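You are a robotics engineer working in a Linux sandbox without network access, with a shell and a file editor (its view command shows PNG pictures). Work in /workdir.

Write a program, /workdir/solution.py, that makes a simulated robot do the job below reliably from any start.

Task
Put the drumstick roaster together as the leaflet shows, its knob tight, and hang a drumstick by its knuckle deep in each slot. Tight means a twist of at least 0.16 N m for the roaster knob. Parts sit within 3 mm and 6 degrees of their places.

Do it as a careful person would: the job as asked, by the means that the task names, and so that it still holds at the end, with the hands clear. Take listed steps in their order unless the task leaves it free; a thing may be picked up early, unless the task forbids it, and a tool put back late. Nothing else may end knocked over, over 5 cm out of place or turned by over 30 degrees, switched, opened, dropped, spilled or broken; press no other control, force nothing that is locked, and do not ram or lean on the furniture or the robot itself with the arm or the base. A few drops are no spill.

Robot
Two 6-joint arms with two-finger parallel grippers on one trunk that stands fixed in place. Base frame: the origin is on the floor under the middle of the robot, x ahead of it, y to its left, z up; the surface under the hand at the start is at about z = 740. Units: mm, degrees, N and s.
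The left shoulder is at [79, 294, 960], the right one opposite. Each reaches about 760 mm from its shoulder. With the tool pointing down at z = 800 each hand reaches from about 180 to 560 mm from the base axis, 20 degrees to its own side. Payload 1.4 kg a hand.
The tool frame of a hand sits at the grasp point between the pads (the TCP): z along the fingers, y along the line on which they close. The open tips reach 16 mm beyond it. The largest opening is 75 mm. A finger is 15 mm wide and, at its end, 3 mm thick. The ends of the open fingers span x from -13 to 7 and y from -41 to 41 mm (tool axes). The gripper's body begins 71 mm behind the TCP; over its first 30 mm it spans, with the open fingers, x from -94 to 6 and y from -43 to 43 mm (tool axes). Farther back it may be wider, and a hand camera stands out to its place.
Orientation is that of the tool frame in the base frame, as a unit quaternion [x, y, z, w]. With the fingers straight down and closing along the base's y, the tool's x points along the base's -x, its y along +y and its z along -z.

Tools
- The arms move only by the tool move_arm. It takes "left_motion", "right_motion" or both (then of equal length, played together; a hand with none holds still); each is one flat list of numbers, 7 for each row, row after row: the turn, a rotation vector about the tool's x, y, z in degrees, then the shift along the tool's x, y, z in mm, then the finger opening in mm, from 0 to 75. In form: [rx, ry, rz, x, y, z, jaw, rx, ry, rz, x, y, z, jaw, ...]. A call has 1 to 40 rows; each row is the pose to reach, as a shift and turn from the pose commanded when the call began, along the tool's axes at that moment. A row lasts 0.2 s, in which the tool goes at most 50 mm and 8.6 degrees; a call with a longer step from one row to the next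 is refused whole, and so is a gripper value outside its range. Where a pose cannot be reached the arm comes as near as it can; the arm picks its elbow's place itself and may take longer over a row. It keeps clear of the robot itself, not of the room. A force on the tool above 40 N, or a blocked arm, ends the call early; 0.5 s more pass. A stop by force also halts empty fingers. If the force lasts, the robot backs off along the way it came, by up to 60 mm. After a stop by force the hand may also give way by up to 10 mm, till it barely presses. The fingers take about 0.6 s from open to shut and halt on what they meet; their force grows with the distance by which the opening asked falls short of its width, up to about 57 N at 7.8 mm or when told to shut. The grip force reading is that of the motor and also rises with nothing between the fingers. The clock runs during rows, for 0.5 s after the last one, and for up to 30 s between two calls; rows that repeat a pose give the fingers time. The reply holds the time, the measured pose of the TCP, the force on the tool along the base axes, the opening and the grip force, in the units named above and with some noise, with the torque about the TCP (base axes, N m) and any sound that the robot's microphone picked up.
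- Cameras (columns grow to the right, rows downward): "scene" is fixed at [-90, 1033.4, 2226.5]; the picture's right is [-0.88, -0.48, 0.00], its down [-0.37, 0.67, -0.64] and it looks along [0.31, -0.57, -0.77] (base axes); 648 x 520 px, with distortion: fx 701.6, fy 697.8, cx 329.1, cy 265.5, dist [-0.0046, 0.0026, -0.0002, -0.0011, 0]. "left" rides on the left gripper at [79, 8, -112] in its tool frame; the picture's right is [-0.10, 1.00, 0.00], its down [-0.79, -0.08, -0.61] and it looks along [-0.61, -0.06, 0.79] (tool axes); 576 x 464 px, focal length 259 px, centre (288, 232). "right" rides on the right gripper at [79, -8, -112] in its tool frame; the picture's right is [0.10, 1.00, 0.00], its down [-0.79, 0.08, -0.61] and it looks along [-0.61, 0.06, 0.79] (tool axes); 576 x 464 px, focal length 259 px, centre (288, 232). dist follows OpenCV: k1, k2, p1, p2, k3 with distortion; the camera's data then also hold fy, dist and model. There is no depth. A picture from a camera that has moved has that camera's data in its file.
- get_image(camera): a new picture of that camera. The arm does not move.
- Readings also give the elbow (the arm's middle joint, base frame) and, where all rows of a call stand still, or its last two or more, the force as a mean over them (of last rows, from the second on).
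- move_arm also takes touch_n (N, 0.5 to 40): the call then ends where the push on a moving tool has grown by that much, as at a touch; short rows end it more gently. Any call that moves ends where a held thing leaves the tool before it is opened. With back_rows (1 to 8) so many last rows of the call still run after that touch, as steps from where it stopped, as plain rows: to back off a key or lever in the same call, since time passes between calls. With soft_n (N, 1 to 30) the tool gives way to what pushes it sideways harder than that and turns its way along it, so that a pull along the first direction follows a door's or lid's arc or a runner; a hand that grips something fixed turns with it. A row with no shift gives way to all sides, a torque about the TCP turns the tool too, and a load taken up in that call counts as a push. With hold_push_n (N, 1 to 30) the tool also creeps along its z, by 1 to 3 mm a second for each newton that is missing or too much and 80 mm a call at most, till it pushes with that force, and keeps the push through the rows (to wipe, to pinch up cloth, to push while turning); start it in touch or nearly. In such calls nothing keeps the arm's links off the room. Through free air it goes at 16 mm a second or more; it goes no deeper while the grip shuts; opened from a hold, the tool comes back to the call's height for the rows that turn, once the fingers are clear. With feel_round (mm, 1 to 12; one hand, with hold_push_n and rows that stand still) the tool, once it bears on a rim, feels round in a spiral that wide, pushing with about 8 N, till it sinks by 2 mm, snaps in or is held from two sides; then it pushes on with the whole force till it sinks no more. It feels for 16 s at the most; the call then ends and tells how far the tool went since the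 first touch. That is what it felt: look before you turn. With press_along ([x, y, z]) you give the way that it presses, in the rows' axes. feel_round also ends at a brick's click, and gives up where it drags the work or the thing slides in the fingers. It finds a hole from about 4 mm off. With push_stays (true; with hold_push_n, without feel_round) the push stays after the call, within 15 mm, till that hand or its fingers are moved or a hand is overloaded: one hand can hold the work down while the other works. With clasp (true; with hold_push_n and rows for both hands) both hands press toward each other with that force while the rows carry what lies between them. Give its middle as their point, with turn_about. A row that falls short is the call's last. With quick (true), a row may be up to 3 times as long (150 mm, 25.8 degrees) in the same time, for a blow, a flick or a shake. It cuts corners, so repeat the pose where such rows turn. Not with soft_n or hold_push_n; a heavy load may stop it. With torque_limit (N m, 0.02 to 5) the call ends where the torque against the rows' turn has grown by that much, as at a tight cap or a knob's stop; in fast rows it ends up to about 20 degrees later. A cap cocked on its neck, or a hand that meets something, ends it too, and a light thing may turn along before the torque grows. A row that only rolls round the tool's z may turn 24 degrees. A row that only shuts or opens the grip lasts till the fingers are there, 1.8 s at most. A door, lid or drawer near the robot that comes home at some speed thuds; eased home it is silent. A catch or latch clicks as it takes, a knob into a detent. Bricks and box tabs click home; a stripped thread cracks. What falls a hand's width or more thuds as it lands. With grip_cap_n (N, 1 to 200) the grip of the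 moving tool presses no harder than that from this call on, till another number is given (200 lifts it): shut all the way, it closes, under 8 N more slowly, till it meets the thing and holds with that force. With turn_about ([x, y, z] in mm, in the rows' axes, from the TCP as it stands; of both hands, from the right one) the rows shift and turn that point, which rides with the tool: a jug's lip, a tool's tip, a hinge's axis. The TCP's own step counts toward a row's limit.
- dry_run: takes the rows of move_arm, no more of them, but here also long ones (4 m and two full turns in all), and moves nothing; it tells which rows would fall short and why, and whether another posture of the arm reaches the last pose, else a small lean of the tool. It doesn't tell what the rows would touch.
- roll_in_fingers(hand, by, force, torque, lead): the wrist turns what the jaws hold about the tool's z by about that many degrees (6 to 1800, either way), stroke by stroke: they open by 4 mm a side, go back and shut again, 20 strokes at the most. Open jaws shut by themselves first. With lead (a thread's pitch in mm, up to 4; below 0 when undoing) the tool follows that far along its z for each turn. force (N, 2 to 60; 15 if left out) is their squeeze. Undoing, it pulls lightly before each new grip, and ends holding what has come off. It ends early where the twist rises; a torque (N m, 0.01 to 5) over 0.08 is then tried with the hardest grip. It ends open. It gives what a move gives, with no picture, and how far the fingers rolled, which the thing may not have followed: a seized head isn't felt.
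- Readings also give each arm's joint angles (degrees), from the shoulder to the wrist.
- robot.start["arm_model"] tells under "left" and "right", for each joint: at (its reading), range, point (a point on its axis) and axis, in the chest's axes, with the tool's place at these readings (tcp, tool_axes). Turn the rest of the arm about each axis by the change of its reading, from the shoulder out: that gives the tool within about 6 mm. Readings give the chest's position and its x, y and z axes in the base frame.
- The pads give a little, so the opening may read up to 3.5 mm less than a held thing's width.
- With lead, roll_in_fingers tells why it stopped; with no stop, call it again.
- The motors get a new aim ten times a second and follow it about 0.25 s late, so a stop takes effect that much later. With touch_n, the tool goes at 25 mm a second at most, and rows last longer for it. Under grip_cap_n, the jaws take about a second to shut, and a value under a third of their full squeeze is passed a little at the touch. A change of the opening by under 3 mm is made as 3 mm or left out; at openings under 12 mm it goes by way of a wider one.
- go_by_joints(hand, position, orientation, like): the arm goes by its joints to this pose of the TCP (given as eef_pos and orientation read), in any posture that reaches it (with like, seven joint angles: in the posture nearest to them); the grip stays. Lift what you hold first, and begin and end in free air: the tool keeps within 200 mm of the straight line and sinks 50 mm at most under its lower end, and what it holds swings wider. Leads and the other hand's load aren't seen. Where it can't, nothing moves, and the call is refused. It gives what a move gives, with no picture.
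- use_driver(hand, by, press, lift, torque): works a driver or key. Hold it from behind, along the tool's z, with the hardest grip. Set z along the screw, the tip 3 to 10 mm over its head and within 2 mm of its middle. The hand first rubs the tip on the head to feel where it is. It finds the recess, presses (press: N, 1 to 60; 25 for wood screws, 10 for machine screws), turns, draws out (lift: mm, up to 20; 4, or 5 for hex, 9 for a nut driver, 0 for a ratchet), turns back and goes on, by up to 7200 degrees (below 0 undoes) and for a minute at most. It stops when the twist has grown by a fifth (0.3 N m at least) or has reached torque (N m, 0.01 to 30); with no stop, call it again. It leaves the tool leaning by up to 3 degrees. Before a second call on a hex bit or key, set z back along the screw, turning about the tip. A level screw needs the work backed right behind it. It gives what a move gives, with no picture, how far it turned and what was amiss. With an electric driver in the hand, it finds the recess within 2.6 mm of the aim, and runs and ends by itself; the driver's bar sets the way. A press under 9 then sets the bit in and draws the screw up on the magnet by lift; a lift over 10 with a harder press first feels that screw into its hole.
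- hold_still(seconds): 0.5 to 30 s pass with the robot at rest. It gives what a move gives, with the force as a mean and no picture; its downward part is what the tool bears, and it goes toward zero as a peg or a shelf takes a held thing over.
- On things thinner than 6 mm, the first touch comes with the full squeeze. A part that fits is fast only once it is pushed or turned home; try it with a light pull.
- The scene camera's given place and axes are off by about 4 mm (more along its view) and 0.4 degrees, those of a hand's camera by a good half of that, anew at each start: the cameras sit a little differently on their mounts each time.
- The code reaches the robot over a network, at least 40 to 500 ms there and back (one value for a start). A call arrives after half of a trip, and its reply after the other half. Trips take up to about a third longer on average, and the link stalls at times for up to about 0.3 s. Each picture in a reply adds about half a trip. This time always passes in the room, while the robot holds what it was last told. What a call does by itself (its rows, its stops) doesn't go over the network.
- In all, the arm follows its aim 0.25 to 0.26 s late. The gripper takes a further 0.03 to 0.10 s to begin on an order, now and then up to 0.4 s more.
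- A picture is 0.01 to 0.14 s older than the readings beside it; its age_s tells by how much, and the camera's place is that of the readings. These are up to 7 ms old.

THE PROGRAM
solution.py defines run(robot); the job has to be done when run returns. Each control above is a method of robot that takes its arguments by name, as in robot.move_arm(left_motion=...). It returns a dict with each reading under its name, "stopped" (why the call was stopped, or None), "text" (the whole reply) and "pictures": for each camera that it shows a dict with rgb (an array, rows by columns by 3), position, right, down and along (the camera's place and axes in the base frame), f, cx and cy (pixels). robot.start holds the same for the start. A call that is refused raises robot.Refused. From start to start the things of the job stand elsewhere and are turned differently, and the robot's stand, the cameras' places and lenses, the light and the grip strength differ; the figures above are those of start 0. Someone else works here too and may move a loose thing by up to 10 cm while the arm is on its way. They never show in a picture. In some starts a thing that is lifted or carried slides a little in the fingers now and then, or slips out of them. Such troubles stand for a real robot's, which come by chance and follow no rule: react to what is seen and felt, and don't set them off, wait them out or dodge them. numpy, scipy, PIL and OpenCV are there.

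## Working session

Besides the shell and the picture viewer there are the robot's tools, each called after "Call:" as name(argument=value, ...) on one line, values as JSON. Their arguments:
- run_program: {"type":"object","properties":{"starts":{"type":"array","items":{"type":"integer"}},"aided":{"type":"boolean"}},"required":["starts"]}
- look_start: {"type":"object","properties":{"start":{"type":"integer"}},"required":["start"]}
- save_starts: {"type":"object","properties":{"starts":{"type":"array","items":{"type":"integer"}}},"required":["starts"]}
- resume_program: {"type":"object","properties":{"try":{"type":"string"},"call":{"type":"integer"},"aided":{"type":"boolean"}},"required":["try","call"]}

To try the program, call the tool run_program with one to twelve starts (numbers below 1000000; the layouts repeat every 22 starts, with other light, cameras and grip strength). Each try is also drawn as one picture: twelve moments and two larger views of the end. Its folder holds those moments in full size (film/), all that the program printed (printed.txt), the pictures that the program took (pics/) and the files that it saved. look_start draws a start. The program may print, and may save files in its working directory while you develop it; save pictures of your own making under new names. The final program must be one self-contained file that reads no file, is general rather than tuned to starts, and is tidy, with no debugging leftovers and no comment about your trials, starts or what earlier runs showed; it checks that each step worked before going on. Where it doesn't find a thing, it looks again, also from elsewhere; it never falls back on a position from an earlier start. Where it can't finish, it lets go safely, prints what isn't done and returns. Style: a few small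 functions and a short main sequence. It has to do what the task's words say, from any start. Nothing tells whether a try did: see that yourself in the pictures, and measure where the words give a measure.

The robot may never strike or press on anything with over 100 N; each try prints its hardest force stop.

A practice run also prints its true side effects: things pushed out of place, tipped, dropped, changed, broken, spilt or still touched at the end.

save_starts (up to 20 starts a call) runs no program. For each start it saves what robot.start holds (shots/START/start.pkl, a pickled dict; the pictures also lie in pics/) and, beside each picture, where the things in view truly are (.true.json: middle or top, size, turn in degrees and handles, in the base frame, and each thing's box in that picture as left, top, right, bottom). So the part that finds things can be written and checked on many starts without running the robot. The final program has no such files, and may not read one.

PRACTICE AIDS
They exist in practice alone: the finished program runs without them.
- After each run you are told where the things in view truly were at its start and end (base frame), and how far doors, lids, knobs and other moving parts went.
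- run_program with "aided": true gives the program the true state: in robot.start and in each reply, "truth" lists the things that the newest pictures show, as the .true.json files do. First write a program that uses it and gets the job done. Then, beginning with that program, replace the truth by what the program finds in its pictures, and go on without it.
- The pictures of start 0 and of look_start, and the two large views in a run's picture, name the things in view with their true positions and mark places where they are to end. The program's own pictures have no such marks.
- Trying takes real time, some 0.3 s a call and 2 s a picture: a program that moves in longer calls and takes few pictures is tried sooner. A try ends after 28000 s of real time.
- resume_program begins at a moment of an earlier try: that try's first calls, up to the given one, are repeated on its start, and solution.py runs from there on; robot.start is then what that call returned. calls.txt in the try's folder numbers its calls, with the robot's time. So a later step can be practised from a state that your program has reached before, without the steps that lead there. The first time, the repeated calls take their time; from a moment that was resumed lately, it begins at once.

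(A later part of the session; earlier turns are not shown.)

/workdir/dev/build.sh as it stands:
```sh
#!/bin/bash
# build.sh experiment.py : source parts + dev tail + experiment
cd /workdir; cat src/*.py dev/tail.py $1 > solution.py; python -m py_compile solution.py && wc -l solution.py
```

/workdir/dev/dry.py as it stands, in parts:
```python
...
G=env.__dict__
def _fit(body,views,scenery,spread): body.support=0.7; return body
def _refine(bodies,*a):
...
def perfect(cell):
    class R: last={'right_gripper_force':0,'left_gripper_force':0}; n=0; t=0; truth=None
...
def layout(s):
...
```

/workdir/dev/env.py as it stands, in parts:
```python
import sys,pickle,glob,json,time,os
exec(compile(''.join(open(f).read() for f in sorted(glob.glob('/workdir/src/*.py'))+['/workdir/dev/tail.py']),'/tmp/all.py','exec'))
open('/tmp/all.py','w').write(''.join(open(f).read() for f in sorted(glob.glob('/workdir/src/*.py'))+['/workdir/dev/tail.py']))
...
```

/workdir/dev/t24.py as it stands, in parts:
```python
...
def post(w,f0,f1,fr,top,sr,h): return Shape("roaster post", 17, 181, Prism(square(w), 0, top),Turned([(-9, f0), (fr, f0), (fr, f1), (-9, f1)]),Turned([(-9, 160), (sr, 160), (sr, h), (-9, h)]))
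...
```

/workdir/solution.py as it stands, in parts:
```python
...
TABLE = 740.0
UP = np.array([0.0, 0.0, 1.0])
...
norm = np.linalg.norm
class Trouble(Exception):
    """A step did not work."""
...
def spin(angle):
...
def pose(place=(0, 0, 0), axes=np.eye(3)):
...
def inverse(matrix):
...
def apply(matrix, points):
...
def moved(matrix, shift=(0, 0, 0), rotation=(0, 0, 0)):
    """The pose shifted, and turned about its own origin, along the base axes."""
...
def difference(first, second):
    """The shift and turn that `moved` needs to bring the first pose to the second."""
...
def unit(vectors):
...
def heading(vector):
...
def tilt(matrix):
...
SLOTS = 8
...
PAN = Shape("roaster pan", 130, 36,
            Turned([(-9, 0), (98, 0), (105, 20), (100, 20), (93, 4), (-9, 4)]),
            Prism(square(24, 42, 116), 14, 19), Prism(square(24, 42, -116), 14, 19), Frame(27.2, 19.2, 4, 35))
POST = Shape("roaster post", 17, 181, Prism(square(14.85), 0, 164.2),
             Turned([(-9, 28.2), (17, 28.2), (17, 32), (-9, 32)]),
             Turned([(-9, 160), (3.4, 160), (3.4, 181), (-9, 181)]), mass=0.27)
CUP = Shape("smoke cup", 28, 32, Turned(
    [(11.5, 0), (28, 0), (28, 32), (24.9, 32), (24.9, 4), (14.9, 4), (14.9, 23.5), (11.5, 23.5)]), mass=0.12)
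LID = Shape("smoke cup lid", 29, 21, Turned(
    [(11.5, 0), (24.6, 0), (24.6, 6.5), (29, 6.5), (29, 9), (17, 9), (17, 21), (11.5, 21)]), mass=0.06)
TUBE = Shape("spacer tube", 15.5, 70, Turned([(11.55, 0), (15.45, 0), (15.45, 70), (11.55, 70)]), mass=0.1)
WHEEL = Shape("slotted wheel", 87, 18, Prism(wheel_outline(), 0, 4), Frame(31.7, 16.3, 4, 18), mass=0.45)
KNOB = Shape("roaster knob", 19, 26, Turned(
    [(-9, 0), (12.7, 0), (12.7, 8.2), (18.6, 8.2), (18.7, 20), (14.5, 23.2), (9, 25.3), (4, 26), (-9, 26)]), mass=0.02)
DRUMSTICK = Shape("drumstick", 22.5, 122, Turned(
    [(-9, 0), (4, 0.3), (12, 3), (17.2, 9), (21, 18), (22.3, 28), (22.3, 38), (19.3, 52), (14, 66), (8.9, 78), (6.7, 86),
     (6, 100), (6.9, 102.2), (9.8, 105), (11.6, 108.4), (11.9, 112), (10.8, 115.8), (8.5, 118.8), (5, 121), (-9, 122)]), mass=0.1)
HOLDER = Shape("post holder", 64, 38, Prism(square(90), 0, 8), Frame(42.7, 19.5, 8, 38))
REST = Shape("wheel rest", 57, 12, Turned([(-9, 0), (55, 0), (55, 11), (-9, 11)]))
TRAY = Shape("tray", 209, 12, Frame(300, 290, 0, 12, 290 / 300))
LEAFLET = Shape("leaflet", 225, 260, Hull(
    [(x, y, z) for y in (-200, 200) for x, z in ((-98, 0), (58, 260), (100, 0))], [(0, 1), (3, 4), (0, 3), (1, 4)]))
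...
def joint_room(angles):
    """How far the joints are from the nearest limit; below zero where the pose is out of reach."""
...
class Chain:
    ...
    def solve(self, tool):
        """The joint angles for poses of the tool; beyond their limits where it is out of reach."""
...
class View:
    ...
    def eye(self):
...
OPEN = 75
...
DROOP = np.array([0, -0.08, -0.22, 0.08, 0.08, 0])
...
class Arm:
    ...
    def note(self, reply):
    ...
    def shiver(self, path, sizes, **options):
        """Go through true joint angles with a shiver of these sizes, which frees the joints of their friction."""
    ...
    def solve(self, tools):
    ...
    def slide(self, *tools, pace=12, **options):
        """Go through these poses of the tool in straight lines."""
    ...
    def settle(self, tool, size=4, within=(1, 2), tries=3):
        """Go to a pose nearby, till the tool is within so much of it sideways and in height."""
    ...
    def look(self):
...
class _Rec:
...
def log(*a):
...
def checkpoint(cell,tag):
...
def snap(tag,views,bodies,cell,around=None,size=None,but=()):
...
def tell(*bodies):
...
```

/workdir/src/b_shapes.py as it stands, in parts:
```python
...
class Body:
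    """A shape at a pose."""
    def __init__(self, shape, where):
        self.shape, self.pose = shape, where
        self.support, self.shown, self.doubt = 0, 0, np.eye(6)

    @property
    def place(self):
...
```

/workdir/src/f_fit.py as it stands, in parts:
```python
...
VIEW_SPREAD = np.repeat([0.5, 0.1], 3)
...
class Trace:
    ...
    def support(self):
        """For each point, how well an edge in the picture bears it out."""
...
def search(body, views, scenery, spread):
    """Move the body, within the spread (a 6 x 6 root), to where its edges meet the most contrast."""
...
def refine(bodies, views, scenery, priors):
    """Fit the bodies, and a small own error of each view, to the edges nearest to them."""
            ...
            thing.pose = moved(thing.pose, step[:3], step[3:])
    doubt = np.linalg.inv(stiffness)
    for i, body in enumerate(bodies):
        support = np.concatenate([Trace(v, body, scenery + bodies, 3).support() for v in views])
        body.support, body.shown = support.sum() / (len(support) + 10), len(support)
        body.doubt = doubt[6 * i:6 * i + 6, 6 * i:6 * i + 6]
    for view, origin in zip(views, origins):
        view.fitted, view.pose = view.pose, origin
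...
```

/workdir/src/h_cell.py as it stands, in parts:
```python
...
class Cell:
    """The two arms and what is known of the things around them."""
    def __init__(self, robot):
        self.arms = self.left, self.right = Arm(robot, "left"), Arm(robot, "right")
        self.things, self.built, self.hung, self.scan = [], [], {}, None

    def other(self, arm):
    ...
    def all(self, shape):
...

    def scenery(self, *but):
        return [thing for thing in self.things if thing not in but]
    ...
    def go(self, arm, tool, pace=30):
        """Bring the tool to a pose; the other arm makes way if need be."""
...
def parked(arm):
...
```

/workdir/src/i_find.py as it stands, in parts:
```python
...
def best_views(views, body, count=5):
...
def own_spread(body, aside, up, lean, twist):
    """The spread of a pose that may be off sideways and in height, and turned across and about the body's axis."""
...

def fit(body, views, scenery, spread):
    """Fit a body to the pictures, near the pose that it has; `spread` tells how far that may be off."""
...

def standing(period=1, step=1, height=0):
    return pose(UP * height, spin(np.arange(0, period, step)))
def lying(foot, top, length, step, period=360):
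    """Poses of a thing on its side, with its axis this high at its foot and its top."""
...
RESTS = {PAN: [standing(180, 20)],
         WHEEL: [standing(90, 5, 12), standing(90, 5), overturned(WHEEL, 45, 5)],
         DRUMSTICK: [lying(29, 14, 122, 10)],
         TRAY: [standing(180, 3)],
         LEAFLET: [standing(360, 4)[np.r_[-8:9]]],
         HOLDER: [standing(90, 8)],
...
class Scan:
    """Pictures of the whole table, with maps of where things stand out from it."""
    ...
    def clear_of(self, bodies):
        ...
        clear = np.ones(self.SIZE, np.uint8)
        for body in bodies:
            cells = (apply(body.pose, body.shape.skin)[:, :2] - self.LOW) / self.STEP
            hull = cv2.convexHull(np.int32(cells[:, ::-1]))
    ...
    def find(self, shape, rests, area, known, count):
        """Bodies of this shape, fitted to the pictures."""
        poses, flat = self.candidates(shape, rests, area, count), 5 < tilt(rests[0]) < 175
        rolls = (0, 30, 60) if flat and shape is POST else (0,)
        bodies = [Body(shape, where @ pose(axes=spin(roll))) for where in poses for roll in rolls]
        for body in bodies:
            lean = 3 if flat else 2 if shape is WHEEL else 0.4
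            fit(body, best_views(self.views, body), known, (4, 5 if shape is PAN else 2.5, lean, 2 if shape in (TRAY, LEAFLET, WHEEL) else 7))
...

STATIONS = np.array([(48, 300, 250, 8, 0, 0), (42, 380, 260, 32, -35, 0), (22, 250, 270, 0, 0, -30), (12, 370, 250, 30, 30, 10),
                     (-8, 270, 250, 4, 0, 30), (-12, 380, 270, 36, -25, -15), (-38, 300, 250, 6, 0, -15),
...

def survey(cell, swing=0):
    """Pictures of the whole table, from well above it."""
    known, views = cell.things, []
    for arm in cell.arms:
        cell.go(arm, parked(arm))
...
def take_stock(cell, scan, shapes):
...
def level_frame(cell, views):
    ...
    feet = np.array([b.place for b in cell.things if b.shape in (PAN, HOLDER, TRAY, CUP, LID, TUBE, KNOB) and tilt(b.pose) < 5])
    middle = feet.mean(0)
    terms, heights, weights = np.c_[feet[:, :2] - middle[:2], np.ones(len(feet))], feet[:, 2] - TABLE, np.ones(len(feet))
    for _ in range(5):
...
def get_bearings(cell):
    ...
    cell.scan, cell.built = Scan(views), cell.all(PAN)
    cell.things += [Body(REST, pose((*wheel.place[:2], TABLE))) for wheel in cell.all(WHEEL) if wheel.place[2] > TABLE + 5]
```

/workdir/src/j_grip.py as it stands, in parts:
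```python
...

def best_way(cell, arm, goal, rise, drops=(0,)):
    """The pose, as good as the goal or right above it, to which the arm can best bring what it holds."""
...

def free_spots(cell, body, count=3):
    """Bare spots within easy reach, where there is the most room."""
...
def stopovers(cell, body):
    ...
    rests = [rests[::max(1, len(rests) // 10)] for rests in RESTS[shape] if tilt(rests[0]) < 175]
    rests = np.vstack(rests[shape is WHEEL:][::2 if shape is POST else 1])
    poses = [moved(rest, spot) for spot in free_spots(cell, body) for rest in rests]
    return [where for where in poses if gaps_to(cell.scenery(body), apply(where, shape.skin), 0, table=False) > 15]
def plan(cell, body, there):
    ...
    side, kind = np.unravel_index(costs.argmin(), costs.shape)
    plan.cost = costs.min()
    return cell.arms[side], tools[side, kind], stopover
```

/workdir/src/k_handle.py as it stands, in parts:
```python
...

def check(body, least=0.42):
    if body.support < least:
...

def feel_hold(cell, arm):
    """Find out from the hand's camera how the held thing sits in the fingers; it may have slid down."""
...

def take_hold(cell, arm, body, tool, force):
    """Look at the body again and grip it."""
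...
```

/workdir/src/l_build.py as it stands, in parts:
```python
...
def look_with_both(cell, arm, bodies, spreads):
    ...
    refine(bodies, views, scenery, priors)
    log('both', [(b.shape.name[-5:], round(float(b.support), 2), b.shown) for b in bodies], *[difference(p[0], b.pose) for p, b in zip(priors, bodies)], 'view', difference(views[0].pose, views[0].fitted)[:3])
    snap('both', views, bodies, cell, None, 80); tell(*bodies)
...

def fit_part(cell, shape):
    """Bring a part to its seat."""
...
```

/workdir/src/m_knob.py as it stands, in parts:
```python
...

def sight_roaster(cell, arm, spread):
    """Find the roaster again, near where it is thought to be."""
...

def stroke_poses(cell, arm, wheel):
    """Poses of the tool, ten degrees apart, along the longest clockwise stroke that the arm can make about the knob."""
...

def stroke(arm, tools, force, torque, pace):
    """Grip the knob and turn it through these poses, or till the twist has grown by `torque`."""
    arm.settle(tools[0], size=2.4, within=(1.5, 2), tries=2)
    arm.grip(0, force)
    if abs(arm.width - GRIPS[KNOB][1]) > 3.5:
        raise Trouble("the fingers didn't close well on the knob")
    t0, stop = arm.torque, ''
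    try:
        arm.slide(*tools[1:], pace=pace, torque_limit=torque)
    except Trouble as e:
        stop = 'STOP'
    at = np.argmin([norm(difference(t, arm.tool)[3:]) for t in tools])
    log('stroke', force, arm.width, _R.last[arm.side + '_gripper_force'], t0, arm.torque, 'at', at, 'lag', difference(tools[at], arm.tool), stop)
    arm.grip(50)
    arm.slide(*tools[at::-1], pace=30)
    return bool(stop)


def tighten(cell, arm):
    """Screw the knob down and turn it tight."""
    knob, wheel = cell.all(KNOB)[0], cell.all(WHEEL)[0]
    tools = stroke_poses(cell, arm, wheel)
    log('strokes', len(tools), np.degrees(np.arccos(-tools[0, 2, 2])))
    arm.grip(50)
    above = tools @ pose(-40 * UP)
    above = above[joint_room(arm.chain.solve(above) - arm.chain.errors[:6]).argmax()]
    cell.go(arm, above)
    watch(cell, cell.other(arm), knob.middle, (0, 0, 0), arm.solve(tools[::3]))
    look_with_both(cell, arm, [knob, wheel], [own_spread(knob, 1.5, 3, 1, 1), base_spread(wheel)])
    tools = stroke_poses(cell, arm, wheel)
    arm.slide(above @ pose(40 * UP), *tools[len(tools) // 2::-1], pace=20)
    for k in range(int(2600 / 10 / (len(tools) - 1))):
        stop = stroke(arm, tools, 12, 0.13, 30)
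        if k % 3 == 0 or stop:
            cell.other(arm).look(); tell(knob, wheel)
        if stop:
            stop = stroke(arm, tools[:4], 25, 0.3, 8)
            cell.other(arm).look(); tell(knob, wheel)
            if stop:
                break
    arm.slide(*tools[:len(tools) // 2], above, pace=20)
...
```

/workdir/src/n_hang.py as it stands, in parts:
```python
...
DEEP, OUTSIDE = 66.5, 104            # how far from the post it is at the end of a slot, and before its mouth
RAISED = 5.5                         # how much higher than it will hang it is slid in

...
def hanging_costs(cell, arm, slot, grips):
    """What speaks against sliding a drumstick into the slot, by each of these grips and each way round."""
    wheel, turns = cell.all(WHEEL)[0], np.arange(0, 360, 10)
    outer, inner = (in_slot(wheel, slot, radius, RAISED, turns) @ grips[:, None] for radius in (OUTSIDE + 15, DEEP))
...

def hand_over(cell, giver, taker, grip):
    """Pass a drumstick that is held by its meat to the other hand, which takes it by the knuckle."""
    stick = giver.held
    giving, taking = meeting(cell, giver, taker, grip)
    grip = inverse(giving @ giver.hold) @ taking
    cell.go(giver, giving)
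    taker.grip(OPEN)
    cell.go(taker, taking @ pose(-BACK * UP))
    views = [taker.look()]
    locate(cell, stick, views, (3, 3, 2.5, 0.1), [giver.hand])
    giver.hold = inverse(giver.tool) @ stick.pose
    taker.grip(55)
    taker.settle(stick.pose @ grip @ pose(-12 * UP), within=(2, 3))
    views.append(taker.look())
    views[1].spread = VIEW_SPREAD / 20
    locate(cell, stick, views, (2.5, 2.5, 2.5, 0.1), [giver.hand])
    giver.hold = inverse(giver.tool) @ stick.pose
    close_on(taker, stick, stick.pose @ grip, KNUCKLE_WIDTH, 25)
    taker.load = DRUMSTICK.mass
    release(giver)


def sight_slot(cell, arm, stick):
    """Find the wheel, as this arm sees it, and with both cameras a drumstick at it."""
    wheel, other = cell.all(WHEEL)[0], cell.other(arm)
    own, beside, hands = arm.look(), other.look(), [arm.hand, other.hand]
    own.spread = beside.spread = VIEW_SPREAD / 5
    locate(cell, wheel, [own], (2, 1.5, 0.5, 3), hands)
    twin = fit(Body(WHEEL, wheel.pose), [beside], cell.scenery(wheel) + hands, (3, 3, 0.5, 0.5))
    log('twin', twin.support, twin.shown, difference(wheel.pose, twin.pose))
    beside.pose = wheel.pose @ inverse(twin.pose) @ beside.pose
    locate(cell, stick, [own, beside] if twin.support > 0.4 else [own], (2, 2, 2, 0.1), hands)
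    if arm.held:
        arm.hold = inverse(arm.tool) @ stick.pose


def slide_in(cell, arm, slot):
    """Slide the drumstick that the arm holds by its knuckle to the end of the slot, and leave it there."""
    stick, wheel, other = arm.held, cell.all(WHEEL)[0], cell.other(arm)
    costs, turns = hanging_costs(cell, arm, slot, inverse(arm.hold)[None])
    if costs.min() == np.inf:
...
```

```bash
cd /workdir; python - <<'E'
def sub(p,a,b):
    p='/workdir/src/'+p; s=open(p).read(); assert s.count(a)==1,(p,a,s.count(a)); open(p,'w').write(s.replace(a,b))
def cut(p,a,b,new):
    p='/workdir/src/'+p; s=open(p).read(); i=s.index(a); j=s.index(b,i) if b else len(s); open(p,'w').write(s[:i]+new+s[j:])

# ---- finding
cut('i_find.py','def fit(body','def standing(','''def fit(body, views, scenery, spread, scales=(1,)):
    """Fit a body to the pictures, near the pose that it has.

    `spread` tells how far that may be off; it is widened by the scales till the body is borne out well."""
    spread, best = own_spread(body, *spread), (0, body.pose)
    for scale in scales if views else ():
        guess = Body(body.shape, body.pose)
        search(guess, views, scenery, scale * spread)
        search(guess, views, scenery, scale * spread / 3)
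        refine([guess], views, scenery, [(body.pose, scale * spread)])
        best = max(best, (guess.support - 0.015 * (scale - 1), guess.pose), key=lambda found: found[0])
        if best[0] > 0.55:
            break
    body.support, body.pose = best
    return body


def check(body, least=0.42):
    if body.support < least:
        raise Trouble(f"the {body.shape.name} isn't where it should be")


def locate(cell, body, views, spread, beside=(), least=0.42):
    """Fit a body near the pose that it has, or else farther off, and check that it is there."""
    found = fit(Body(body.shape, body.pose), views, cell.scenery(body) + list(beside), spread, (1, 2.5, 5))
    log('locate', body.shape.name, found.support, difference(body.pose, found.pose)); snap('locate', views, [found], cell, but=[body]); tell(found)
    check(found, least)
    body.pose, body.support = found.pose, found.support


''')
sub('i_find.py','''DRUMSTICK: [lying(29, 14, 122, 10)],''','''DRUMSTICK: [lying(29, 14, 122, 10), lying(22, 36, 122, 10), lying(55, 14, 122, 10), lying(60, 55, 122, 10)],''')
cut('i_find.py','''        for body in bodies:
            lean = 3''','STATIONS =','''        return [self.refit(body, known) for body in bodies]

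    def refit(self, body, known):
        shape = body.shape
        lean = 3 if tilt(body.pose) % 175 > 5 or shape is DRUMSTICK else 2 if shape is WHEEL else 0.4
        spread = 4, 5 if shape is PAN else 2.5, lean, 2 if shape in (TRAY, LEAFLET, WHEEL) else 7
        return fit(body, best_views(self.views, body), [b for b in known if b is not body], spread, (1, 1.8))


''')
sub('i_find.py','''poses, flat = self.candidates(shape, rests, area, count), 5 < tilt(rests[0]) < 175
        rolls = (0, 30, 60) if flat and shape is POST else (0,)
        bodies = [Body(shape, where @ pose(axes=spin(roll))) for where in poses for roll in rolls]
        return [self.refit(body, known) for body in bodies]
''','''rolls = (0, 30, 60) if shape is POST and tilt(rests[0]) > 5 else (0,)
        return [self.refit(Body(shape, where @ pose(axes=spin(roll))), known)
                for where in self.candidates(shape, rests, area, count) for roll in rolls]
''')
sub('i_find.py','''def survey(cell, swing=0):
    """Pictures of the whole table, from well above it."""
    known, views = cell.things, []
''','''def survey(cell):
    """Pictures of the whole table from well above it, each time from somewhat different places."""
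    known, views, swing = cell.things, [], next(cell.swings)
''')
sub('i_find.py','''    middle = feet.mean(0)
''','''    if not len(feet):
        raise Trouble("nothing is to be seen on the table")
    middle = feet.mean(0)
''')
sub('i_find.py','''    cell.things += [Body(REST, pose((*wheel.place[:2], TABLE))) for wheel in cell.all(WHEEL) if wheel.place[2] > TABLE + 5]
''','''    cell.things += [Body(REST, pose((*wheel.place[:2], TABLE))) for wheel in cell.all(WHEEL) if wheel.place[2] > TABLE + 5]
    log('FOUND', [(b.shape.name[-5:], round(float(b.support), 2)) for b in cell.things])
''')
sub('f_fit.py','''    doubt = np.linalg.inv(stiffness)
    for i, body in enumerate(bodies):''','''    for body in bodies:''')
sub('f_fit.py','''        body.support, body.shown = support.sum() / (len(support) + 10), len(support)
        body.doubt = doubt[6 * i:6 * i + 6, 6 * i:6 * i + 6]
''','''        body.support = support.sum() / (len(support) + 10)
''')
sub('b_shapes.py','''        self.shape, self.pose = shape, where
        self.support, self.shown, self.doubt = 0, 0, np.eye(6)
''','''        self.shape, self.pose, self.support = shape, where, 0
''')
# ---- cell
sub('h_cell.py','''        self.things, self.built, self.hung, self.scan = [], [], {}, None
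''','''        self.things, self.built, self.tight = [], [], False
        self.scan, self.swings = None, itertools.cycle((0, 6, -6))
''')
sub('h_cell.py','''    def scenery(self, *but):''','''    def the(self, shape):
        if not self.all(shape):
            raise Trouble(f"the {shape.name} is nowhere to be seen")
        return self.all(shape)[0]

    def scenery(self, *but):''')
# ---- grips
cut('j_grip.py','def best_way(','def free_spots','''def best_way(cell, arm, goals, rise, drops=(0,)):
    """The pose, as good as a goal or right above one, to which the arm can best bring what it holds."""
    ways = GRIPS[arm.held.shape][0]
    poses = (goals[..., None, :, :] @ pose(axes=spin(np.arange(ways) * 360 / ways))).reshape(-1, 4, 4)
    poses, drop = np.array([moved(poses, drop * UP) for drop in drops]), np.array(drops)[:, None]
    costs = grip_costs(cell, arm, arm.held, poses @ inverse(arm.hold), (rise - drop)[..., None]) + drop / 40
    if costs.min() == np.inf:
        raise Trouble(f"the {arm.held.shape.name} can't be brought to its place as it is held")
    return poses.reshape(-1, 4, 4)[costs.argmin()]


''')
sub('j_grip.py','''    rests = np.vstack(rests[shape is WHEEL:][::2 if shape is POST else 1])
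''','''    rests = np.vstack(rests[{WHEEL: slice(1, 2), POST: slice(2, 3), DRUMSTICK: slice(1)}.get(shape, slice(2))])
''')
sub('j_grip.py','''    plan.cost = costs.min()
''','''    log('PLAN', body.shape.name, cell.arms[side].side, costs.min(), 'tool z', tools[side, kind, :3, 2], 'at', body.middle, None if stopover is None else stopover[:3, 2:].T)
''')
# ---- handling
cut('k_handle.py','def check(','def feel_hold','''@contextlib.contextmanager
def way_back(arm):
    """If the steps within fail, the arm goes back to where it began them."""
    start = arm.tool
    try:
        yield
    except Trouble:
        with contextlib.suppress(Trouble):
            arm.slide(start)
        raise


''')
cut('k_handle.py','def take_hold(',None,'''def take_hold(cell, arm, body, tool, force, width):
    """Look at the body from afar and from near by, and grip it where it has this width."""
    grip, loose = inverse(body.pose) @ tool, 0.5 if tilt(body.pose) < 3 and body.shape is not DRUMSTICK else 2
    spread = 3, 1.5, loose, 2 if GRIPS[body.shape][0] < 24 else 0.1
    arm.grip(OPEN)
    watch(cell, arm, apply(tool, PAD * UP))
    views = [arm.look()]
    locate(cell, body, views, spread)
    cell.go(arm, body.pose @ grip @ pose(-BACK * UP))
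    views.append(arm.look())
    views[0].spread, views[1].spread = 2 * VIEW_SPREAD, VIEW_SPREAD / 20
    locate(cell, body, views, spread)
    arm.grip(min(ajar(body.shape), width + 22))
    with way_back(arm):
        arm.settle(body.pose @ grip @ pose(-30 * UP), within=(2, 3))
        close_on(arm, body, body.pose @ grip, force, width)


def close_on(arm, body, tool, force, width):
    """Move in the last bit and shut the fingers on the body, which has this width there."""
    arm.settle(tool, size=2.4, within=(2, 2), tries=2)
    opening = arm.opening
    arm.grip(0, force)
    log('gripped', arm.width, _R.last[arm.side + '_gripper_force'], difference(tool, arm.tool))
    if abs(arm.width + 1 - width) > 3.5:
        arm.grip(opening)
        raise Trouble(f"the fingers didn't close well on the {body.shape.name}")
    arm.held, arm.hold = body, inverse(arm.tool) @ moved(body.pose, tool[:3, 1] * ((arm.tool[:3, 3] - tool[:3, 3]) @ tool[:3, 1]))


def fetch(cell, body, there, rise=40):
    """Pick the body up with a grip that will do for its goal; gives the arm that holds it."""
    arm, tool, stopover = plan(cell, body, there)
    take_hold(cell, arm, body, tool, GENTLE if body.shape is DRUMSTICK else 200, GRIPS[body.shape][1])
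    arm.load = body.shape.mass
    arm.slide(moved(arm.tool, rise * UP), pace=8)
    if body.shape is not DRUMSTICK:
        feel_hold(cell, arm)
    if stopover is not None:
        put_down(cell, arm, stopover)
        raise Trouble(f"the {body.shape.name} had to be put down, to be gripped anew")
    return arm


def release(arm):
    """Let the held thing's weight off the arm, open the hand and draw it back."""
    here, arm.load, arm.droop = arm.angles, 0, DROOP
    arm.shiver([here] * 4, np.array([2, 2, 1.5, 0]))
    arm.held = None
    arm.grip(min(arm.width + 17, OPEN))
    arm.slide(arm.tool @ pose(-BACK * UP))


def put_down(cell, arm, poses):
    """Put the held thing down in the handiest of these poses."""
    goal = best_way(cell, arm, poses, 45)
    cell.go(arm, moved(goal, 45 * UP) @ inverse(arm.hold))
    with contextlib.suppress(Trouble):
        feel_hold(cell, arm)
    with contextlib.suppress(Trouble):
        arm.slide(goal @ inverse(arm.hold), pace=5, touch_n=15)
    log('put down', difference(goal, arm.held.pose))
    release(arm)


def let_go(cell, arm):
    """Free the hand; what it still holds is put down on a free spot, the same way up."""
    arm.note(arm.robot.hold_still(seconds=1))
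    log('let go', arm.side, arm.width, arm.opening, arm.held and arm.held.shape.name)
    if arm.held and arm.width < 5:
        cell.things, arm.held = cell.scenery(arm.held), None
    if arm.held and arm.held is not cell.other(arm).held:
        skin = arm.held.shape.skin @ arm.held.pose[:3, :3].T
        rests = pose(-UP * skin[:, 2].min(), spin(np.arange(0, 360, 30)) @ arm.held.pose[:3, :3])
        rests = moved(rests, -apply(rests, arm.held.shape.middle[None])[:, 0] * (1, 1, 0))
        put_down(cell, arm, np.array([moved(rests, spot) for spot in free_spots(cell, arm.held)]))
    elif arm.opening == 0:
        release(arm)


''')
# ---- building
sub('l_build.py',"round(float(b.support), 2), b.shown) for b","round(float(b.support), 2)) for b")
cut('l_build.py','def fit_part(',None,'''def seated(part, base):
    where = inverse(base.pose) @ part.pose
    return norm(where[:2, 3]) < 6 and abs(where[2, 3] - SEATS[part.shape][3]) < 4 and tilt(where) < 5


def fit_part(cell, shape):
    """Bring a part to its seat."""
    below, over, enters, home = SEATS[shape]
    part, base = cell.the(shape), cell.the(below)
    goal, rise, drops = base.pose @ pose(home * UP), over + 20 - home, DROPS if shape in (CUP, LID, TUBE) else (0,)
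    now = apply(inverse(base.pose), part.place)
    arm = fetch(cell, part, best_grips(cell, part, goal, rise, drops)[0], over + 20 - now[2] if norm(now[:2]) < 8 else 40)
    seat = inverse(base.pose) @ best_way(cell, arm, goal, rise, drops)

    def tool_at(height):
        return base.pose @ pose(height * UP, seat[:3, :3]) @ inverse(arm.hold)

    mouth, hover, low = apply(base.pose, enters * UP), tool_at(over + 20), tool_at(seat[2, 3])
    cell.go(arm, moved(hover, unit((arm.chain.base - mouth) * (1, 1, 0)) * (shape.radius + 15)))
    stops = arm.solve(np.array([hover, low, low @ pose(-BACK * UP)]))
    watch(cell, cell.other(arm), mouth, arm.chain.camera(hover)[:3, 3] - mouth, stops)
    feel_hold(cell, arm)
    look_with_both(cell, arm, [part, base], [own_spread(part, 1.5, 1.5, 1, 1), base_spread(base)])
    check(base)
    arm.settle(tool_at(over + 14), within=(2, 3))
    with way_back(arm):
        thread_on(cell, arm, base, tool_at)
        arm.slide(tool_at(seat[2, 3] - 2), pace=8)
        log('down', seat[2, 3] - home, difference(tool_at(seat[2, 3]), arm.tool))
    release(arm)
    part.pose = base.pose @ pose(home * UP, seat[:3, :3])
    look_with_both(cell, arm, [part, base], [own_spread(part, 1, 4, 1.5, 2), base_spread(base)])
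    log('SEAT', difference(base.pose @ pose(home * UP, seat[:3, :3]), part.pose))
    check(part)
    if not seated(part, base):
        raise Trouble(f"the {shape.name} isn't home")
    cell.built.append(part)
    checkpoint(cell, 'done ' + shape.name)


def thread_on(cell, arm, base, tool_at):
    """Line the held part up with the one below, and lower it till it has entered."""
    part, (_, over, enters, home) = arm.held, SEATS[arm.held.shape]
    inside = max(enters - 14, home - 3)
    for attempt in range(5):
        look_with_both(cell, arm, [part, base], [own_spread(part, 1, 1, 1, 1), base_spread(base) / 2])
        check(part)
        arm.settle(tool_at(enters + 8))
        work_down(arm, tool_at(enters + 8), tool_at(inside), 2 + attempt)
        log('entered', difference(tool_at(inside), arm.tool))
        if difference(tool_at(inside), arm.tool)[2] < 6.5:
            return
        arm.settle(tool_at(over + 14), within=(2, 3))
    raise Trouble(f"the {part.shape.name} won't go on")


''')
# ---- knob
cut('m_knob.py','def sight_roaster(','def stroke_poses','''def shift_roaster(cell, parts, change):
    for part in parts:
        part.pose = change @ part.pose


def sight_roaster(cell, arm):
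    """Find the roaster again, near where it is thought to be."""
    for camera in (arm, cell.other(arm)):
        watch(cell, camera, cell.the(WHEEL).place, least=280)
    views = [arm.look(), cell.other(arm).look()]
    for body, parts, spread in ((cell.the(PAN), cell.built, (6, 1.5, 0.3, 5)), (cell.the(WHEEL), cell.built[1:], (2, 1.5, 1, 4))):
        before = body.pose
        locate(cell, body, views, spread)
        shift_roaster(cell, [part for part in parts if part is not body], body.pose @ inverse(before))


def draw_pan(cell, arm):
    """Pull the roaster over the table by its rim till the arm gets all round it."""
    pan = cell.the(PAN)
    for _ in range(3):
        way = plan_draw(cell, arm, pan)
        if way is None:
            break
        tool, shift = way
        log('DRAW', shift, 'D', norm((pan.place - arm.chain.base)[:2]), norm((pan.place + shift - arm.chain.base)[:2]))
        take_hold(cell, arm, pan, tool, 200, GRIPS[PAN][1])
        arm.held, start = None, arm.tool
        try:
            arm.slide(moved(start, shift), pace=10)
        finally:
            shift_roaster(cell, cell.built, pose(difference(start, arm.tool)[:3] * (1, 1, 0)))
        log('drawn', difference(moved(start, shift), arm.tool), arm.force, arm.width)
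        arm.settle(arm.tool, tries=1)
        release(arm)
        sight_roaster(cell, arm)
    checkpoint(cell, 'drawn')


''')
cut('m_knob.py','def stroke(',None,'''def stroke(arm, tools, force, torque, pace):
    """Grip the knob and turn it through these poses; tells whether the twist grew by `torque` on the way."""
    arm.settle(tools[0], size=2.4, within=(1.5, 2), tries=2)
    arm.grip(0, force)
    if abs(arm.width - GRIPS[KNOB][1]) > 3.5:
        raise Trouble("the fingers didn't close well on the knob")
    try:
        arm.slide(*tools[1:], pace=pace, torque_limit=torque)
        stopped = False
    except Trouble as stop:
        if "torque" not in str(stop):
            raise
        stopped = True
    reached = np.argmin([norm(difference(tool, arm.tool)[3:]) for tool in tools])
    log('stroke', force, arm.width, _R.last[arm.side + '_gripper_force'], arm.torque, 'at', reached, stopped)
    arm.grip(50)
    arm.slide(*tools[reached::-1], pace=30)
    return stopped


def knob_is_down(cell, arm):
    knob, wheel = cell.the(KNOB), cell.the(WHEEL)
    knob.pose = wheel.pose @ pose(21.5 * UP)
    look_with_both(cell, arm, [knob, wheel], [own_spread(knob, 1, 3, 1, 1), base_spread(wheel)])
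    log('knob height', apply(inverse(wheel.pose), knob.place))
    check(knob)
    return apply(inverse(wheel.pose), knob.place)[2] < 21.5


def tighten(cell, arm):
    """Screw the knob down till the twist rises, and then turn it tight with a firm grip."""
    wheel = cell.the(WHEEL)
    tools = stroke_poses(cell, arm, wheel)
    above = tools @ pose(-40 * UP)
    above = above[joint_room(arm.chain.solve(above) - arm.chain.errors[:6]).argmax()]
    arm.grip(50)
    cell.go(arm, above)
    watch(cell, cell.other(arm), cell.the(KNOB).middle, (0, 0, 0), arm.solve(tools[::3]))
    knob_is_down(cell, arm)
    tools = stroke_poses(cell, arm, wheel)
    arm.slide(above @ pose(40 * UP), *tools[len(tools) // 2::-1], pace=20)
    for _ in range(300 // (len(tools) - 1)):
        if stroke(arm, tools, 18, 0.14, 30) and knob_is_down(cell, arm) and stroke(arm, tools[:5], 25, 0.3, 8):
            cell.tight = True
            break
    arm.slide(*tools[:len(tools) // 2], above, pace=20)
    if not cell.tight:
        raise Trouble("the knob doesn't get tight")
    checkpoint(cell, 'tight')


''')
sub('m_knob.py','''def shift_roaster(cell, parts, change):''','''def carry_along(parts, change):''')
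s=open('/workdir/src/m_knob.py').read().replace('shift_roaster(cell, ','carry_along('); open('/workdir/src/m_knob.py','w').write(s)
# ---- hanging
sub('n_hang.py','wheel, turns = cell.all(WHEEL)[0], np','wheel, turns = cell.the(WHEEL), np')
cut('n_hang.py','def hand_over(',None,'''def hand_over(cell, giver, taker, grip):
    """Pass a drumstick that is held by its meat to the other hand, which takes it by the knuckle."""
    stick = giver.held
    taker.grip(OPEN)
    for _ in range(3):
        giving, taking = meeting(cell, giver, taker, grip)
        turned = inverse(giving @ giver.hold) @ taking
        cell.go(giver, giving)
        cell.go(taker, taking @ pose(-BACK * UP))
        views = [taker.look()]
        locate(cell, stick, views, (3, 3, 3, 0.1), [giver.hand])
        giver.hold = inverse(giver.tool) @ stick.pose
        if norm(difference(taking, stick.pose @ turned)) < 22:
            break
    taker.grip(55)
    with way_back(taker):
        taker.settle(stick.pose @ turned @ pose(-12 * UP), within=(2, 3))
        views.append(taker.look())
        views[1].spread = VIEW_SPREAD / 20
        locate(cell, stick, views, (2.5, 2.5, 2.5, 0.1), [giver.hand])
        giver.hold = inverse(giver.tool) @ stick.pose
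        close_on(taker, stick, stick.pose @ turned, FIRM, KNUCKLE_WIDTH)
    taker.load = DRUMSTICK.mass
    release(giver)


def sight_slot(cell, arm, stick):
    """Find the wheel, as this arm sees it, and with both cameras a drumstick at it."""
    wheel, other = cell.the(WHEEL), cell.other(arm)
    own, beside, hands, before = arm.look(), other.look(), [arm.hand, other.hand], wheel.pose
    own.spread = beside.spread = VIEW_SPREAD / 5
    locate(cell, wheel, [own], (2, 1.5, 0.5, 3), hands)
    carry_along([b for b in [*cell.built, *hanging(cell).values()] if b not in (wheel, arm.held)], wheel.pose @ inverse(before))
    twin = fit(Body(WHEEL, wheel.pose), [beside], cell.scenery(wheel) + hands, (3, 3, 0.5, 0.5))
    log('twin', twin.support, difference(wheel.pose, twin.pose))
    beside.pose = wheel.pose @ inverse(twin.pose) @ beside.pose
    locate(cell, stick, [own, beside] if twin.support > 0.4 else [own], (2, 2, 2, 0.1), hands, 0.33)
    if arm.held:
        arm.hold = inverse(arm.tool) @ stick.pose


def slide_in(cell, arm, slot):
    """Slide the drumstick that the arm holds by its knuckle to the end of the slot, and leave it there."""
    stick, wheel, other = arm.held, cell.the(WHEEL), cell.other(arm)
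    costs, turns = hanging_costs(cell, arm, slot, inverse(arm.hold)[None])
    if costs.min() == np.inf:
        raise Trouble("the drumstick can't be brought to its slot as it is held")

    def tool_at(radius, raised):
        return in_slot(wheel, slot, radius, raised, turns[costs.argmin()]) @ inverse(arm.hold)

    cell.go(arm, tool_at(OUTSIDE + 15, RAISED + 10), pace=20)
    neck = apply(in_slot(wheel, slot, OUTSIDE - 15), NECK * UP)
    stops = arm.solve(np.array([tool_at(DEEP, 0), tool_at(DEEP, 0) @ pose(-BACK * UP)]))
    watch(cell, other, neck, arm.chain.camera(arm.tool)[:3, 3] - neck, stops)
    radii = np.r_[np.arange(OUTSIDE - 4, DEEP - 4, -1.5), [DEEP - 4] * 3]
    for _ in range(4):
        sight_slot(cell, arm, stick)
        arm.settle(tool_at(radii[0], RAISED))
        log('mouth', difference(tool_at(OUTSIDE - 4, RAISED), arm.tool), 'hold', apply(arm.hold, KNUCKLE * UP))
        with way_back(arm):
            arm.shiver(arm.solve(tool_at(radii, RAISED)), np.r_[np.full(len(radii) - 3, 2), 1.6, 1.2, 0])
            log('slid', apply(inverse(in_slot(wheel, slot) @ pose(axes=spin(45 * slot))) @ stick.pose, NECK * UP) - NECK * UP)
            sight_slot(cell, arm, stick)
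        if depth(wheel, stick) < DEEP + 3:
            break
        arm.slide(tool_at(OUTSIDE + 4, RAISED))
    else:
        raise Trouble("a drumstick won't go into its slot")
    arm.settle(tool_at(DEEP - 1, 1), size=2.4, tries=1)
    release(arm)
    stick.pose = in_slot(wheel, slot)
    sight_slot(cell, arm, stick)
    log('HUNG', slot, depth(wheel, stick), difference(in_slot(wheel, slot), stick.pose))


def neck_place(wheel, stick):
    return apply(inverse(wheel.pose) @ stick.pose, NECK * UP)


def depth(wheel, stick):
    """How far the drumstick's neck is from the post."""
    return norm(neck_place(wheel, stick)[:2])


def hanging(cell, within=WHEEL.radius):
    """The drumsticks that hang on the wheel within this distance of the post, by slot."""
    return {round(heading(neck_place(wheel, stick)) * SLOTS / 360) % SLOTS: stick
            for wheel in cell.all(WHEEL) if wheel in cell.built for stick in cell.all(DRUMSTICK)
            if depth(wheel, stick) < within and abs(neck_place(wheel, stick)[2]) < 20 and tilt(stick.pose) < 30}


def best_slot(cell, arm, slots):
    """The farthest of the slots that the arm can serve: its cost, the slot, the grip and the way round."""
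    wheel, grips_there = cell.the(WHEEL), knuckle_grip(np.arange(15, 50, 7.5))
    for slot in sorted(slots, key=lambda slot: -norm(in_slot(wheel, slot)[:3, 3] - arm.chain.base)):
        costs, turns = hanging_costs(cell, arm, slot, grips_there)
        if costs.min() < np.inf:
            return costs.min(), slot, grips_there[costs.min(1).argmin()], turns[costs.min(0).argmin()]
    return np.inf, None, None, None


def hang_one(cell):
    """One hand picks a drumstick up by its meat; the other takes it by the knuckle and hangs it in a free slot."""
    hung = hanging(cell)
    loose = [stick for stick in cell.all(DRUMSTICK) if stick not in hung.values()]
    if not loose:
        raise Trouble("no more drumsticks are to be seen")
    options = {arm: best_slot(cell, cell.other(arm), set(range(SLOTS)) - set(hung)) for arm in cell.arms}
    there = np.array([[2 * options[arm][0]] for arm in cell.arms])
    giver = fetch(cell, min(loose, key=lambda stick: (best_grips(cell, stick, stick.pose)[0] + there).min()), there)
    _, slot, grip, _ = options[giver]
    log('HANG slot', slot, 'lean', np.degrees(np.arccos(-grip[2, 2])))
    hand_over(cell, giver, cell.other(giver), grip)
    slide_in(cell, cell.other(giver), slot)
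    checkpoint(cell, 'hung')


def hang_deeper(cell, slot):
    """Take a drumstick that hangs near the mouth of its slot out, and slide it in again."""
    stick, wheel = hanging(cell)[slot], cell.the(WHEEL)
    arm = min(cell.arms, key=lambda arm: best_slot(cell, arm, [slot])[0])
    _, _, grip, turned = best_slot(cell, arm, [slot])
    if grip is None:
        raise Trouble("a drumstick that hangs too far out is beyond reach")
    stick.pose = in_slot(wheel, slot, depth(wheel, stick), 0, turned)
    take_hold(cell, arm, stick, stick.pose @ grip, FIRM, KNUCKLE_WIDTH)
    arm.load = DRUMSTICK.mass
    arm.slide(*in_slot(wheel, slot, np.array([depth(wheel, stick), OUTSIDE + 15]), RAISED, turned) @ inverse(arm.hold), pace=4)
    slide_in(cell, arm, slot)


''')
sub('n_hang.py','''RAISED = 5.5 ''','''FIRM = 25                            # the grip's force on a knuckle
RAISED = 5.5 ''')
open('/workdir/src/o_main.py','w').write('''# ---------------------------------------------------------------- the job

def find_roaster(cell):
    """Find the pan in the scan, near where it was or farther off, and with it all that is on it."""
    pan, scan = cell.the(PAN), cell.scan
    cell.built = cell.built or [pan]
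    parts, found = cell.built + list(hanging(cell).values()), scan.refit(Body(PAN, pan.pose), cell.scenery(pan))
    if found.support < 0.5:
        area = (norm(scan.spots - pan.place, axis=1) < 250).reshape(scan.SIZE)
        found = distinct([found] + scan.find(PAN, RESTS[PAN][0], area, cell.scenery(*parts), 3))[0]
    check(found, 0.33)
    carry_along(parts, found.pose @ inverse(pan.pose))
    for part, rides in ((cell.all(POST), cell.built[2:5]), (cell.all(WHEEL), parts[6:]))[len(cell.built) > 5:][:len(cell.built) > 1]:
        before = part[0].pose
        locate(cell, part[0], best_views(scan.views, part[0]), (2, 1.5, 1, 4))
        carry_along(rides, part[0].pose @ inverse(before))


def find_on_roaster(cell):
    """Look for the next part on the post and for drumsticks in the slots, where they may have been let go."""
    def best_of(shape, poses):
        found = distinct([cell.scan.refit(Body(shape, where), cell.things) for where in poses])[0]
        log('on roaster', shape.name, found.support, found.place - cell.built[0].place)
        return [found] if found.support > 0.5 else []

    for shape, (below, over, _, home) in list(SEATS.items())[len(cell.built) - 1:][:1]:
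        base = cell.the(below)
        cell.things += [] if cell.all(shape) else best_of(shape, base.pose @ pose(np.outer(np.arange(home, over + 10, 10), UP)))
        cell.built += [part for part in cell.all(shape) if seated(part, base)]
    for slot in set(range(SLOTS)) - set(hanging(cell)) if cell.tight else ():
        cell.things += best_of(DRUMSTICK, in_slot(cell.the(WHEEL), slot, np.array([DEEP, DEEP + 13])))


def look_again(cell):
    """Survey the table anew, and find each thing where it was, where it belongs, or anywhere else."""
    cell.scan = Scan(survey(cell))
    take_stock(cell, cell.scan, [PAN])
    find_roaster(cell)
    hung = hanging(cell).values()
    lost = [body for body in cell.scenery(*cell.built, *cell.all(REST))
            if cell.scan.refit(body, cell.things).support < (0.33 if body in hung else 0.45)]
    log('AGAIN', [(b.shape.name[-5:], round(float(b.support), 2)) + ('hung',) * (b in hung) for b in cell.things])
    cell.things = cell.scenery(*lost)
    find_on_roaster(cell)
    take_stock(cell, cell.scan, RESTS)
    cell.things += [body for body in lost if body.shape in (TRAY, HOLDER, LEAFLET) and not cell.all(body.shape)]
    log('NOW', [(b.shape.name[-5:], round(float(b.support), 2)) for b in cell.things], len(cell.built), {k: round(depth(cell.the(WHEEL), s), 1) for k, s in hanging(cell).items()}); checkpoint(cell, 'looked')


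def to_do(cell):
    """The steps that are still to be done, in their order, each with its name."""
    hung, deep = hanging(cell), hanging(cell, DEEP + 5)
    steps = [(f"fit the {shape.name}", functools.partial(fit_part, cell, shape)) for shape in list(SEATS)[max(len(cell.built) - 1, 0):]]
    steps += [("tighten the knob", lambda: (draw_pan(cell, cell.right), tighten(cell, cell.right)))] * (not cell.tight)
    steps += [("hang a drumstick deeper", functools.partial(hang_deeper, cell, slot)) for slot in hung if slot not in deep]
    return steps + [("hang a drumstick", functools.partial(hang_one, cell))] * (SLOTS - len(hung))


def work(cell):
    """Look at how things stand, do what is left to do, and look at the outcome."""
    for arm in cell.arms:
        let_go(cell, arm)
    (look_again if cell.scan else get_bearings)(cell)
    checkpoint(cell, 'start of work')
    while to_do(cell):
        to_do(cell)[0][1]()
        if not to_do(cell):
            look_again(cell)


def run(robot):
    cell, failures = Cell(robot), []
    while failures.count(len(to_do(cell))) < 6 and len(failures) < 25:
        try:
            work(cell)
            print("The roaster is put together, and a drumstick hangs in each slot.")
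            return
        except Exception as trouble:
            log('TROUBLE', trouble, [(f.name, f.lineno) for f in _tb.extract_tb(trouble.__traceback__)][2:]); checkpoint(cell, 'trouble')
            print("Starting over:", trouble)
            failures.append(len(to_do(cell)))
    for arm in cell.arms:
        with contextlib.suppress(Exception):
            let_go(cell, arm)
            cell.go(arm, parked(arm))
    print("Not done:", ", ".join(name for name, _ in to_do(cell)) or "the last check")
''')
E
cat > dev/x1.py <<'E'
_Cell=Cell
def run(robot, _run=run):
    global _R
    _R=_Rec(robot); _run(_R); log('END')
E
dev/build.sh dev/x1.py; cd dev; python - <<'E'
from env import *
import itertools,pickle
try: print(len(pickle.dumps(itertools.cycle((1,2)))))
except Exception as e: print(e)
E
python --version; python -m pyflakes ../solution.py 2>&1 | head
```

```text
2098 solution.py
77
Python 3.13.15
python3.13: No module named pyflakes<stdin>:3: DeprecationWarning: Pickle, copy, and deepcopy support will be removed from itertools in Python 3.14.
```

```bash
cd /workdir; python - <<'E'
p='/workdir/src/o_main.py'; s=open(p).read()
i=s.index("    for part, rides in"); j=s.index("def find_on_roaster")
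s=s[:i]+'''    for core in [part for part in cell.built if part.shape in (POST, WHEEL)][-1:]:
        before = core.pose
        locate(cell, core, best_views(scan.views, core), (2, 1.5, 1, 4), least=0.3)
        carry_along([part for part in parts[1:] if part is not core], core.pose @ inverse(before))


'''+s[j:]
open(p,'w').write(s)
p='/workdir/src/h_cell.py'; s=open(p).read()
s=s.replace("self.scan, self.swings = None, itertools.cycle((0, 6, -6))","self.scan, self.surveys = None, 0"); open(p,'w').write(s)
p='/workdir/src/i_find.py'; s=open(p).read()
s=s.replace("""    known, views, swing = cell.things, [], next(cell.swings)
""","""    known, views, swing = cell.things, [], (0, 6, -6)[cell.surveys % 3]
    cell.surveys += 1
"""); open(p,'w').write(s)
p='/workdir/dev/dry.py'; s=open(p).read()
s=s.replace("def _fit(body,views,scenery,spread):","def _fit(body,views,scenery,spread,scales=1):"); open(p,'w').write(s)
E
cat > dev/t32.py <<'E'
from dry import *
import traceback as _tb
for s in map(int,sys.argv[1:]):
    cell=layout(s); R=perfect(cell); t=time.time()
    G['log']=lambda *a: print(' ',*[round(float(x),1) if isinstance(x,float) else x for x in a]) if a[0] in('PLAN','DRAW') else None
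    G['knob_is_down']=lambda *a: True
    print('LAYOUT',s)
    try:
        while to_do(cell): to_do(cell)[0][1]()
        st=hanging(cell)[3]; st.pose=in_slot(cell.the(WHEEL),3,80); print(to_do(cell)); to_do(cell)[0][1](); print(to_do(cell))
    except Trouble as e: print('TROUBLE',e,[(f.name,f.line[:60]) for f in _tb.extract_tb(e.__traceback__)][1:-1])
    print(R.n,round(R.t),round(time.time()-t))
E
cd dev; python t32.py 0 1 2>&1 | cut -c1-200
```

```text
LAYOUT 0
  PLAN roaster post right 1.5 tool z [ 0.61  0.05 -0.79] at [ 503.  -395.   830.5] None
  PLAN smoke cup left 3.8 tool z [ 0.29 -0.65 -0.71] at [365. 111. 756.] None
  PLAN smoke cup lid right 3.1 tool z [ 0.43 -0.56 -0.71] at [ 415.  -439.   750.5] None
  PLAN spacer tube right 1.9 tool z [ 0.34  0.62 -0.71] at [ 362. -116.  775.] None
  PLAN slotted wheel right 3.0 tool z [ 0.71  0.   -0.71] at [ 550. -230.  761.] None
  PLAN roaster knob right 3.5 tool z [ 0.61 -0.04 -0.79] at [ 421. -210.  753.] None
  DRAW [-113.14 -113.14    0.  ] D 571.3 415.7
  PLAN drumstick left 3.2 tool z [ 0.11  0.1  -0.99] at [509.  407.  761.5] None
  PLAN drumstick left 3.2 tool z [ 0.17  0.22 -0.96] at [576.  413.  761.5] None
  PLAN drumstick left 3.4 tool z [ 0.16 -0.07 -0.99] at [522.  265.  761.5] None
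  PLAN drumstick left 3.4 tool z [ 0.17 -0.03 -0.99] at [589.  271.  761.5] None
  PLAN drumstick left 3.3 tool z [-0.12  0.18 -0.98] at [443.  401.  761.5] None
  PLAN drumstick left 3.4 tool z [-0.16  0.06 -0.99] at [455.  259.  761.5] None
  PLAN drumstick left 3.8 tool z [ 0.4   0.13 -0.91] at [655.  277.  761.5] None
  PLAN drumstick left 3.9 tool z [ 0.46  0.13 -0.88] at [643.  418.  761.5] None
[('hang a drumstick deeper', functools.partial(<function hang_deeper at 0x7f35a2d9c180>, <env.Cell object at 0x7f35a3c77e00>, 3))]
[]
593 1090 20
LAYOUT 1
  PLAN roaster post right 1.3 tool z [ 0.6   0.08 -0.79] at [ 588.  -519.   830.5] None
  PLAN smoke cup right 3.5 tool z [-0.24 -0.44 -0.87] at [ 324. -366.  756.] None
  PLAN smoke cup lid right 3.0 tool z [ 0.55 -0.44 -0.71] at [ 486.  -663.   750.5] None
  PLAN spacer tube right 1.4 tool z [ 0.35 -0.16 -0.92] at [ 373. -446.  775.] None
  PLAN slotted wheel right 2.1 tool z [ 0.26  0.   -0.97] at [ 500. -380.  761.] None
  PLAN roaster knob right 2.8 tool z [ 0.19 -0.17 -0.97] at [ 282. -501.  753.] None
  DRAW [-28.19 -10.26   0.  ] D 400.9 370.9
  PLAN drumstick left 2.8 tool z [ 0.08 -0.04 -1.  ] at [397.  221.  761.5] None
  PLAN drumstick left 2.8 tool z [ 0.    0.01 -1.  ] at [464.  218.  761.5] None
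  PLAN drumstick right 2.8 tool z [-0.11  0.34 -0.93] at [323.   83.  761.5] None
  PLAN drumstick left 3.4 tool z [ 0.08 -0.02 -1.  ] at [457.   76.  761.5] None
  PLAN drumstick left 3.0 tool z [ 0.06  0.11 -0.99] at [390.   79.  761.5] None
  PLAN drumstick left 3.2 tool z [ 0.21  0.05 -0.98] at [531.  214.  761.5] None
  PLAN drumstick left 3.0 tool z [-0.21 -0.04 -0.98] at [330.  224.  761.5] None
  PLAN drumstick left 2.9 tool z [ 0.15 -0.08 -0.99] at [523.   72.  761.5] None
[('hang a drumstick deeper', functools.partial(<function hang_deeper at 0x7f35a2d9c180>, <env.Cell object at 0x7f35a39b6e90>, 3))]
[]
588 1081 24
```

```bash
cd /workdir; dev/build.sh dev/x1.py; df -h /workdir | tail -1
```

```text
2099 solution.py
/dev/vda        252G  6.0G   76G   8% /
```

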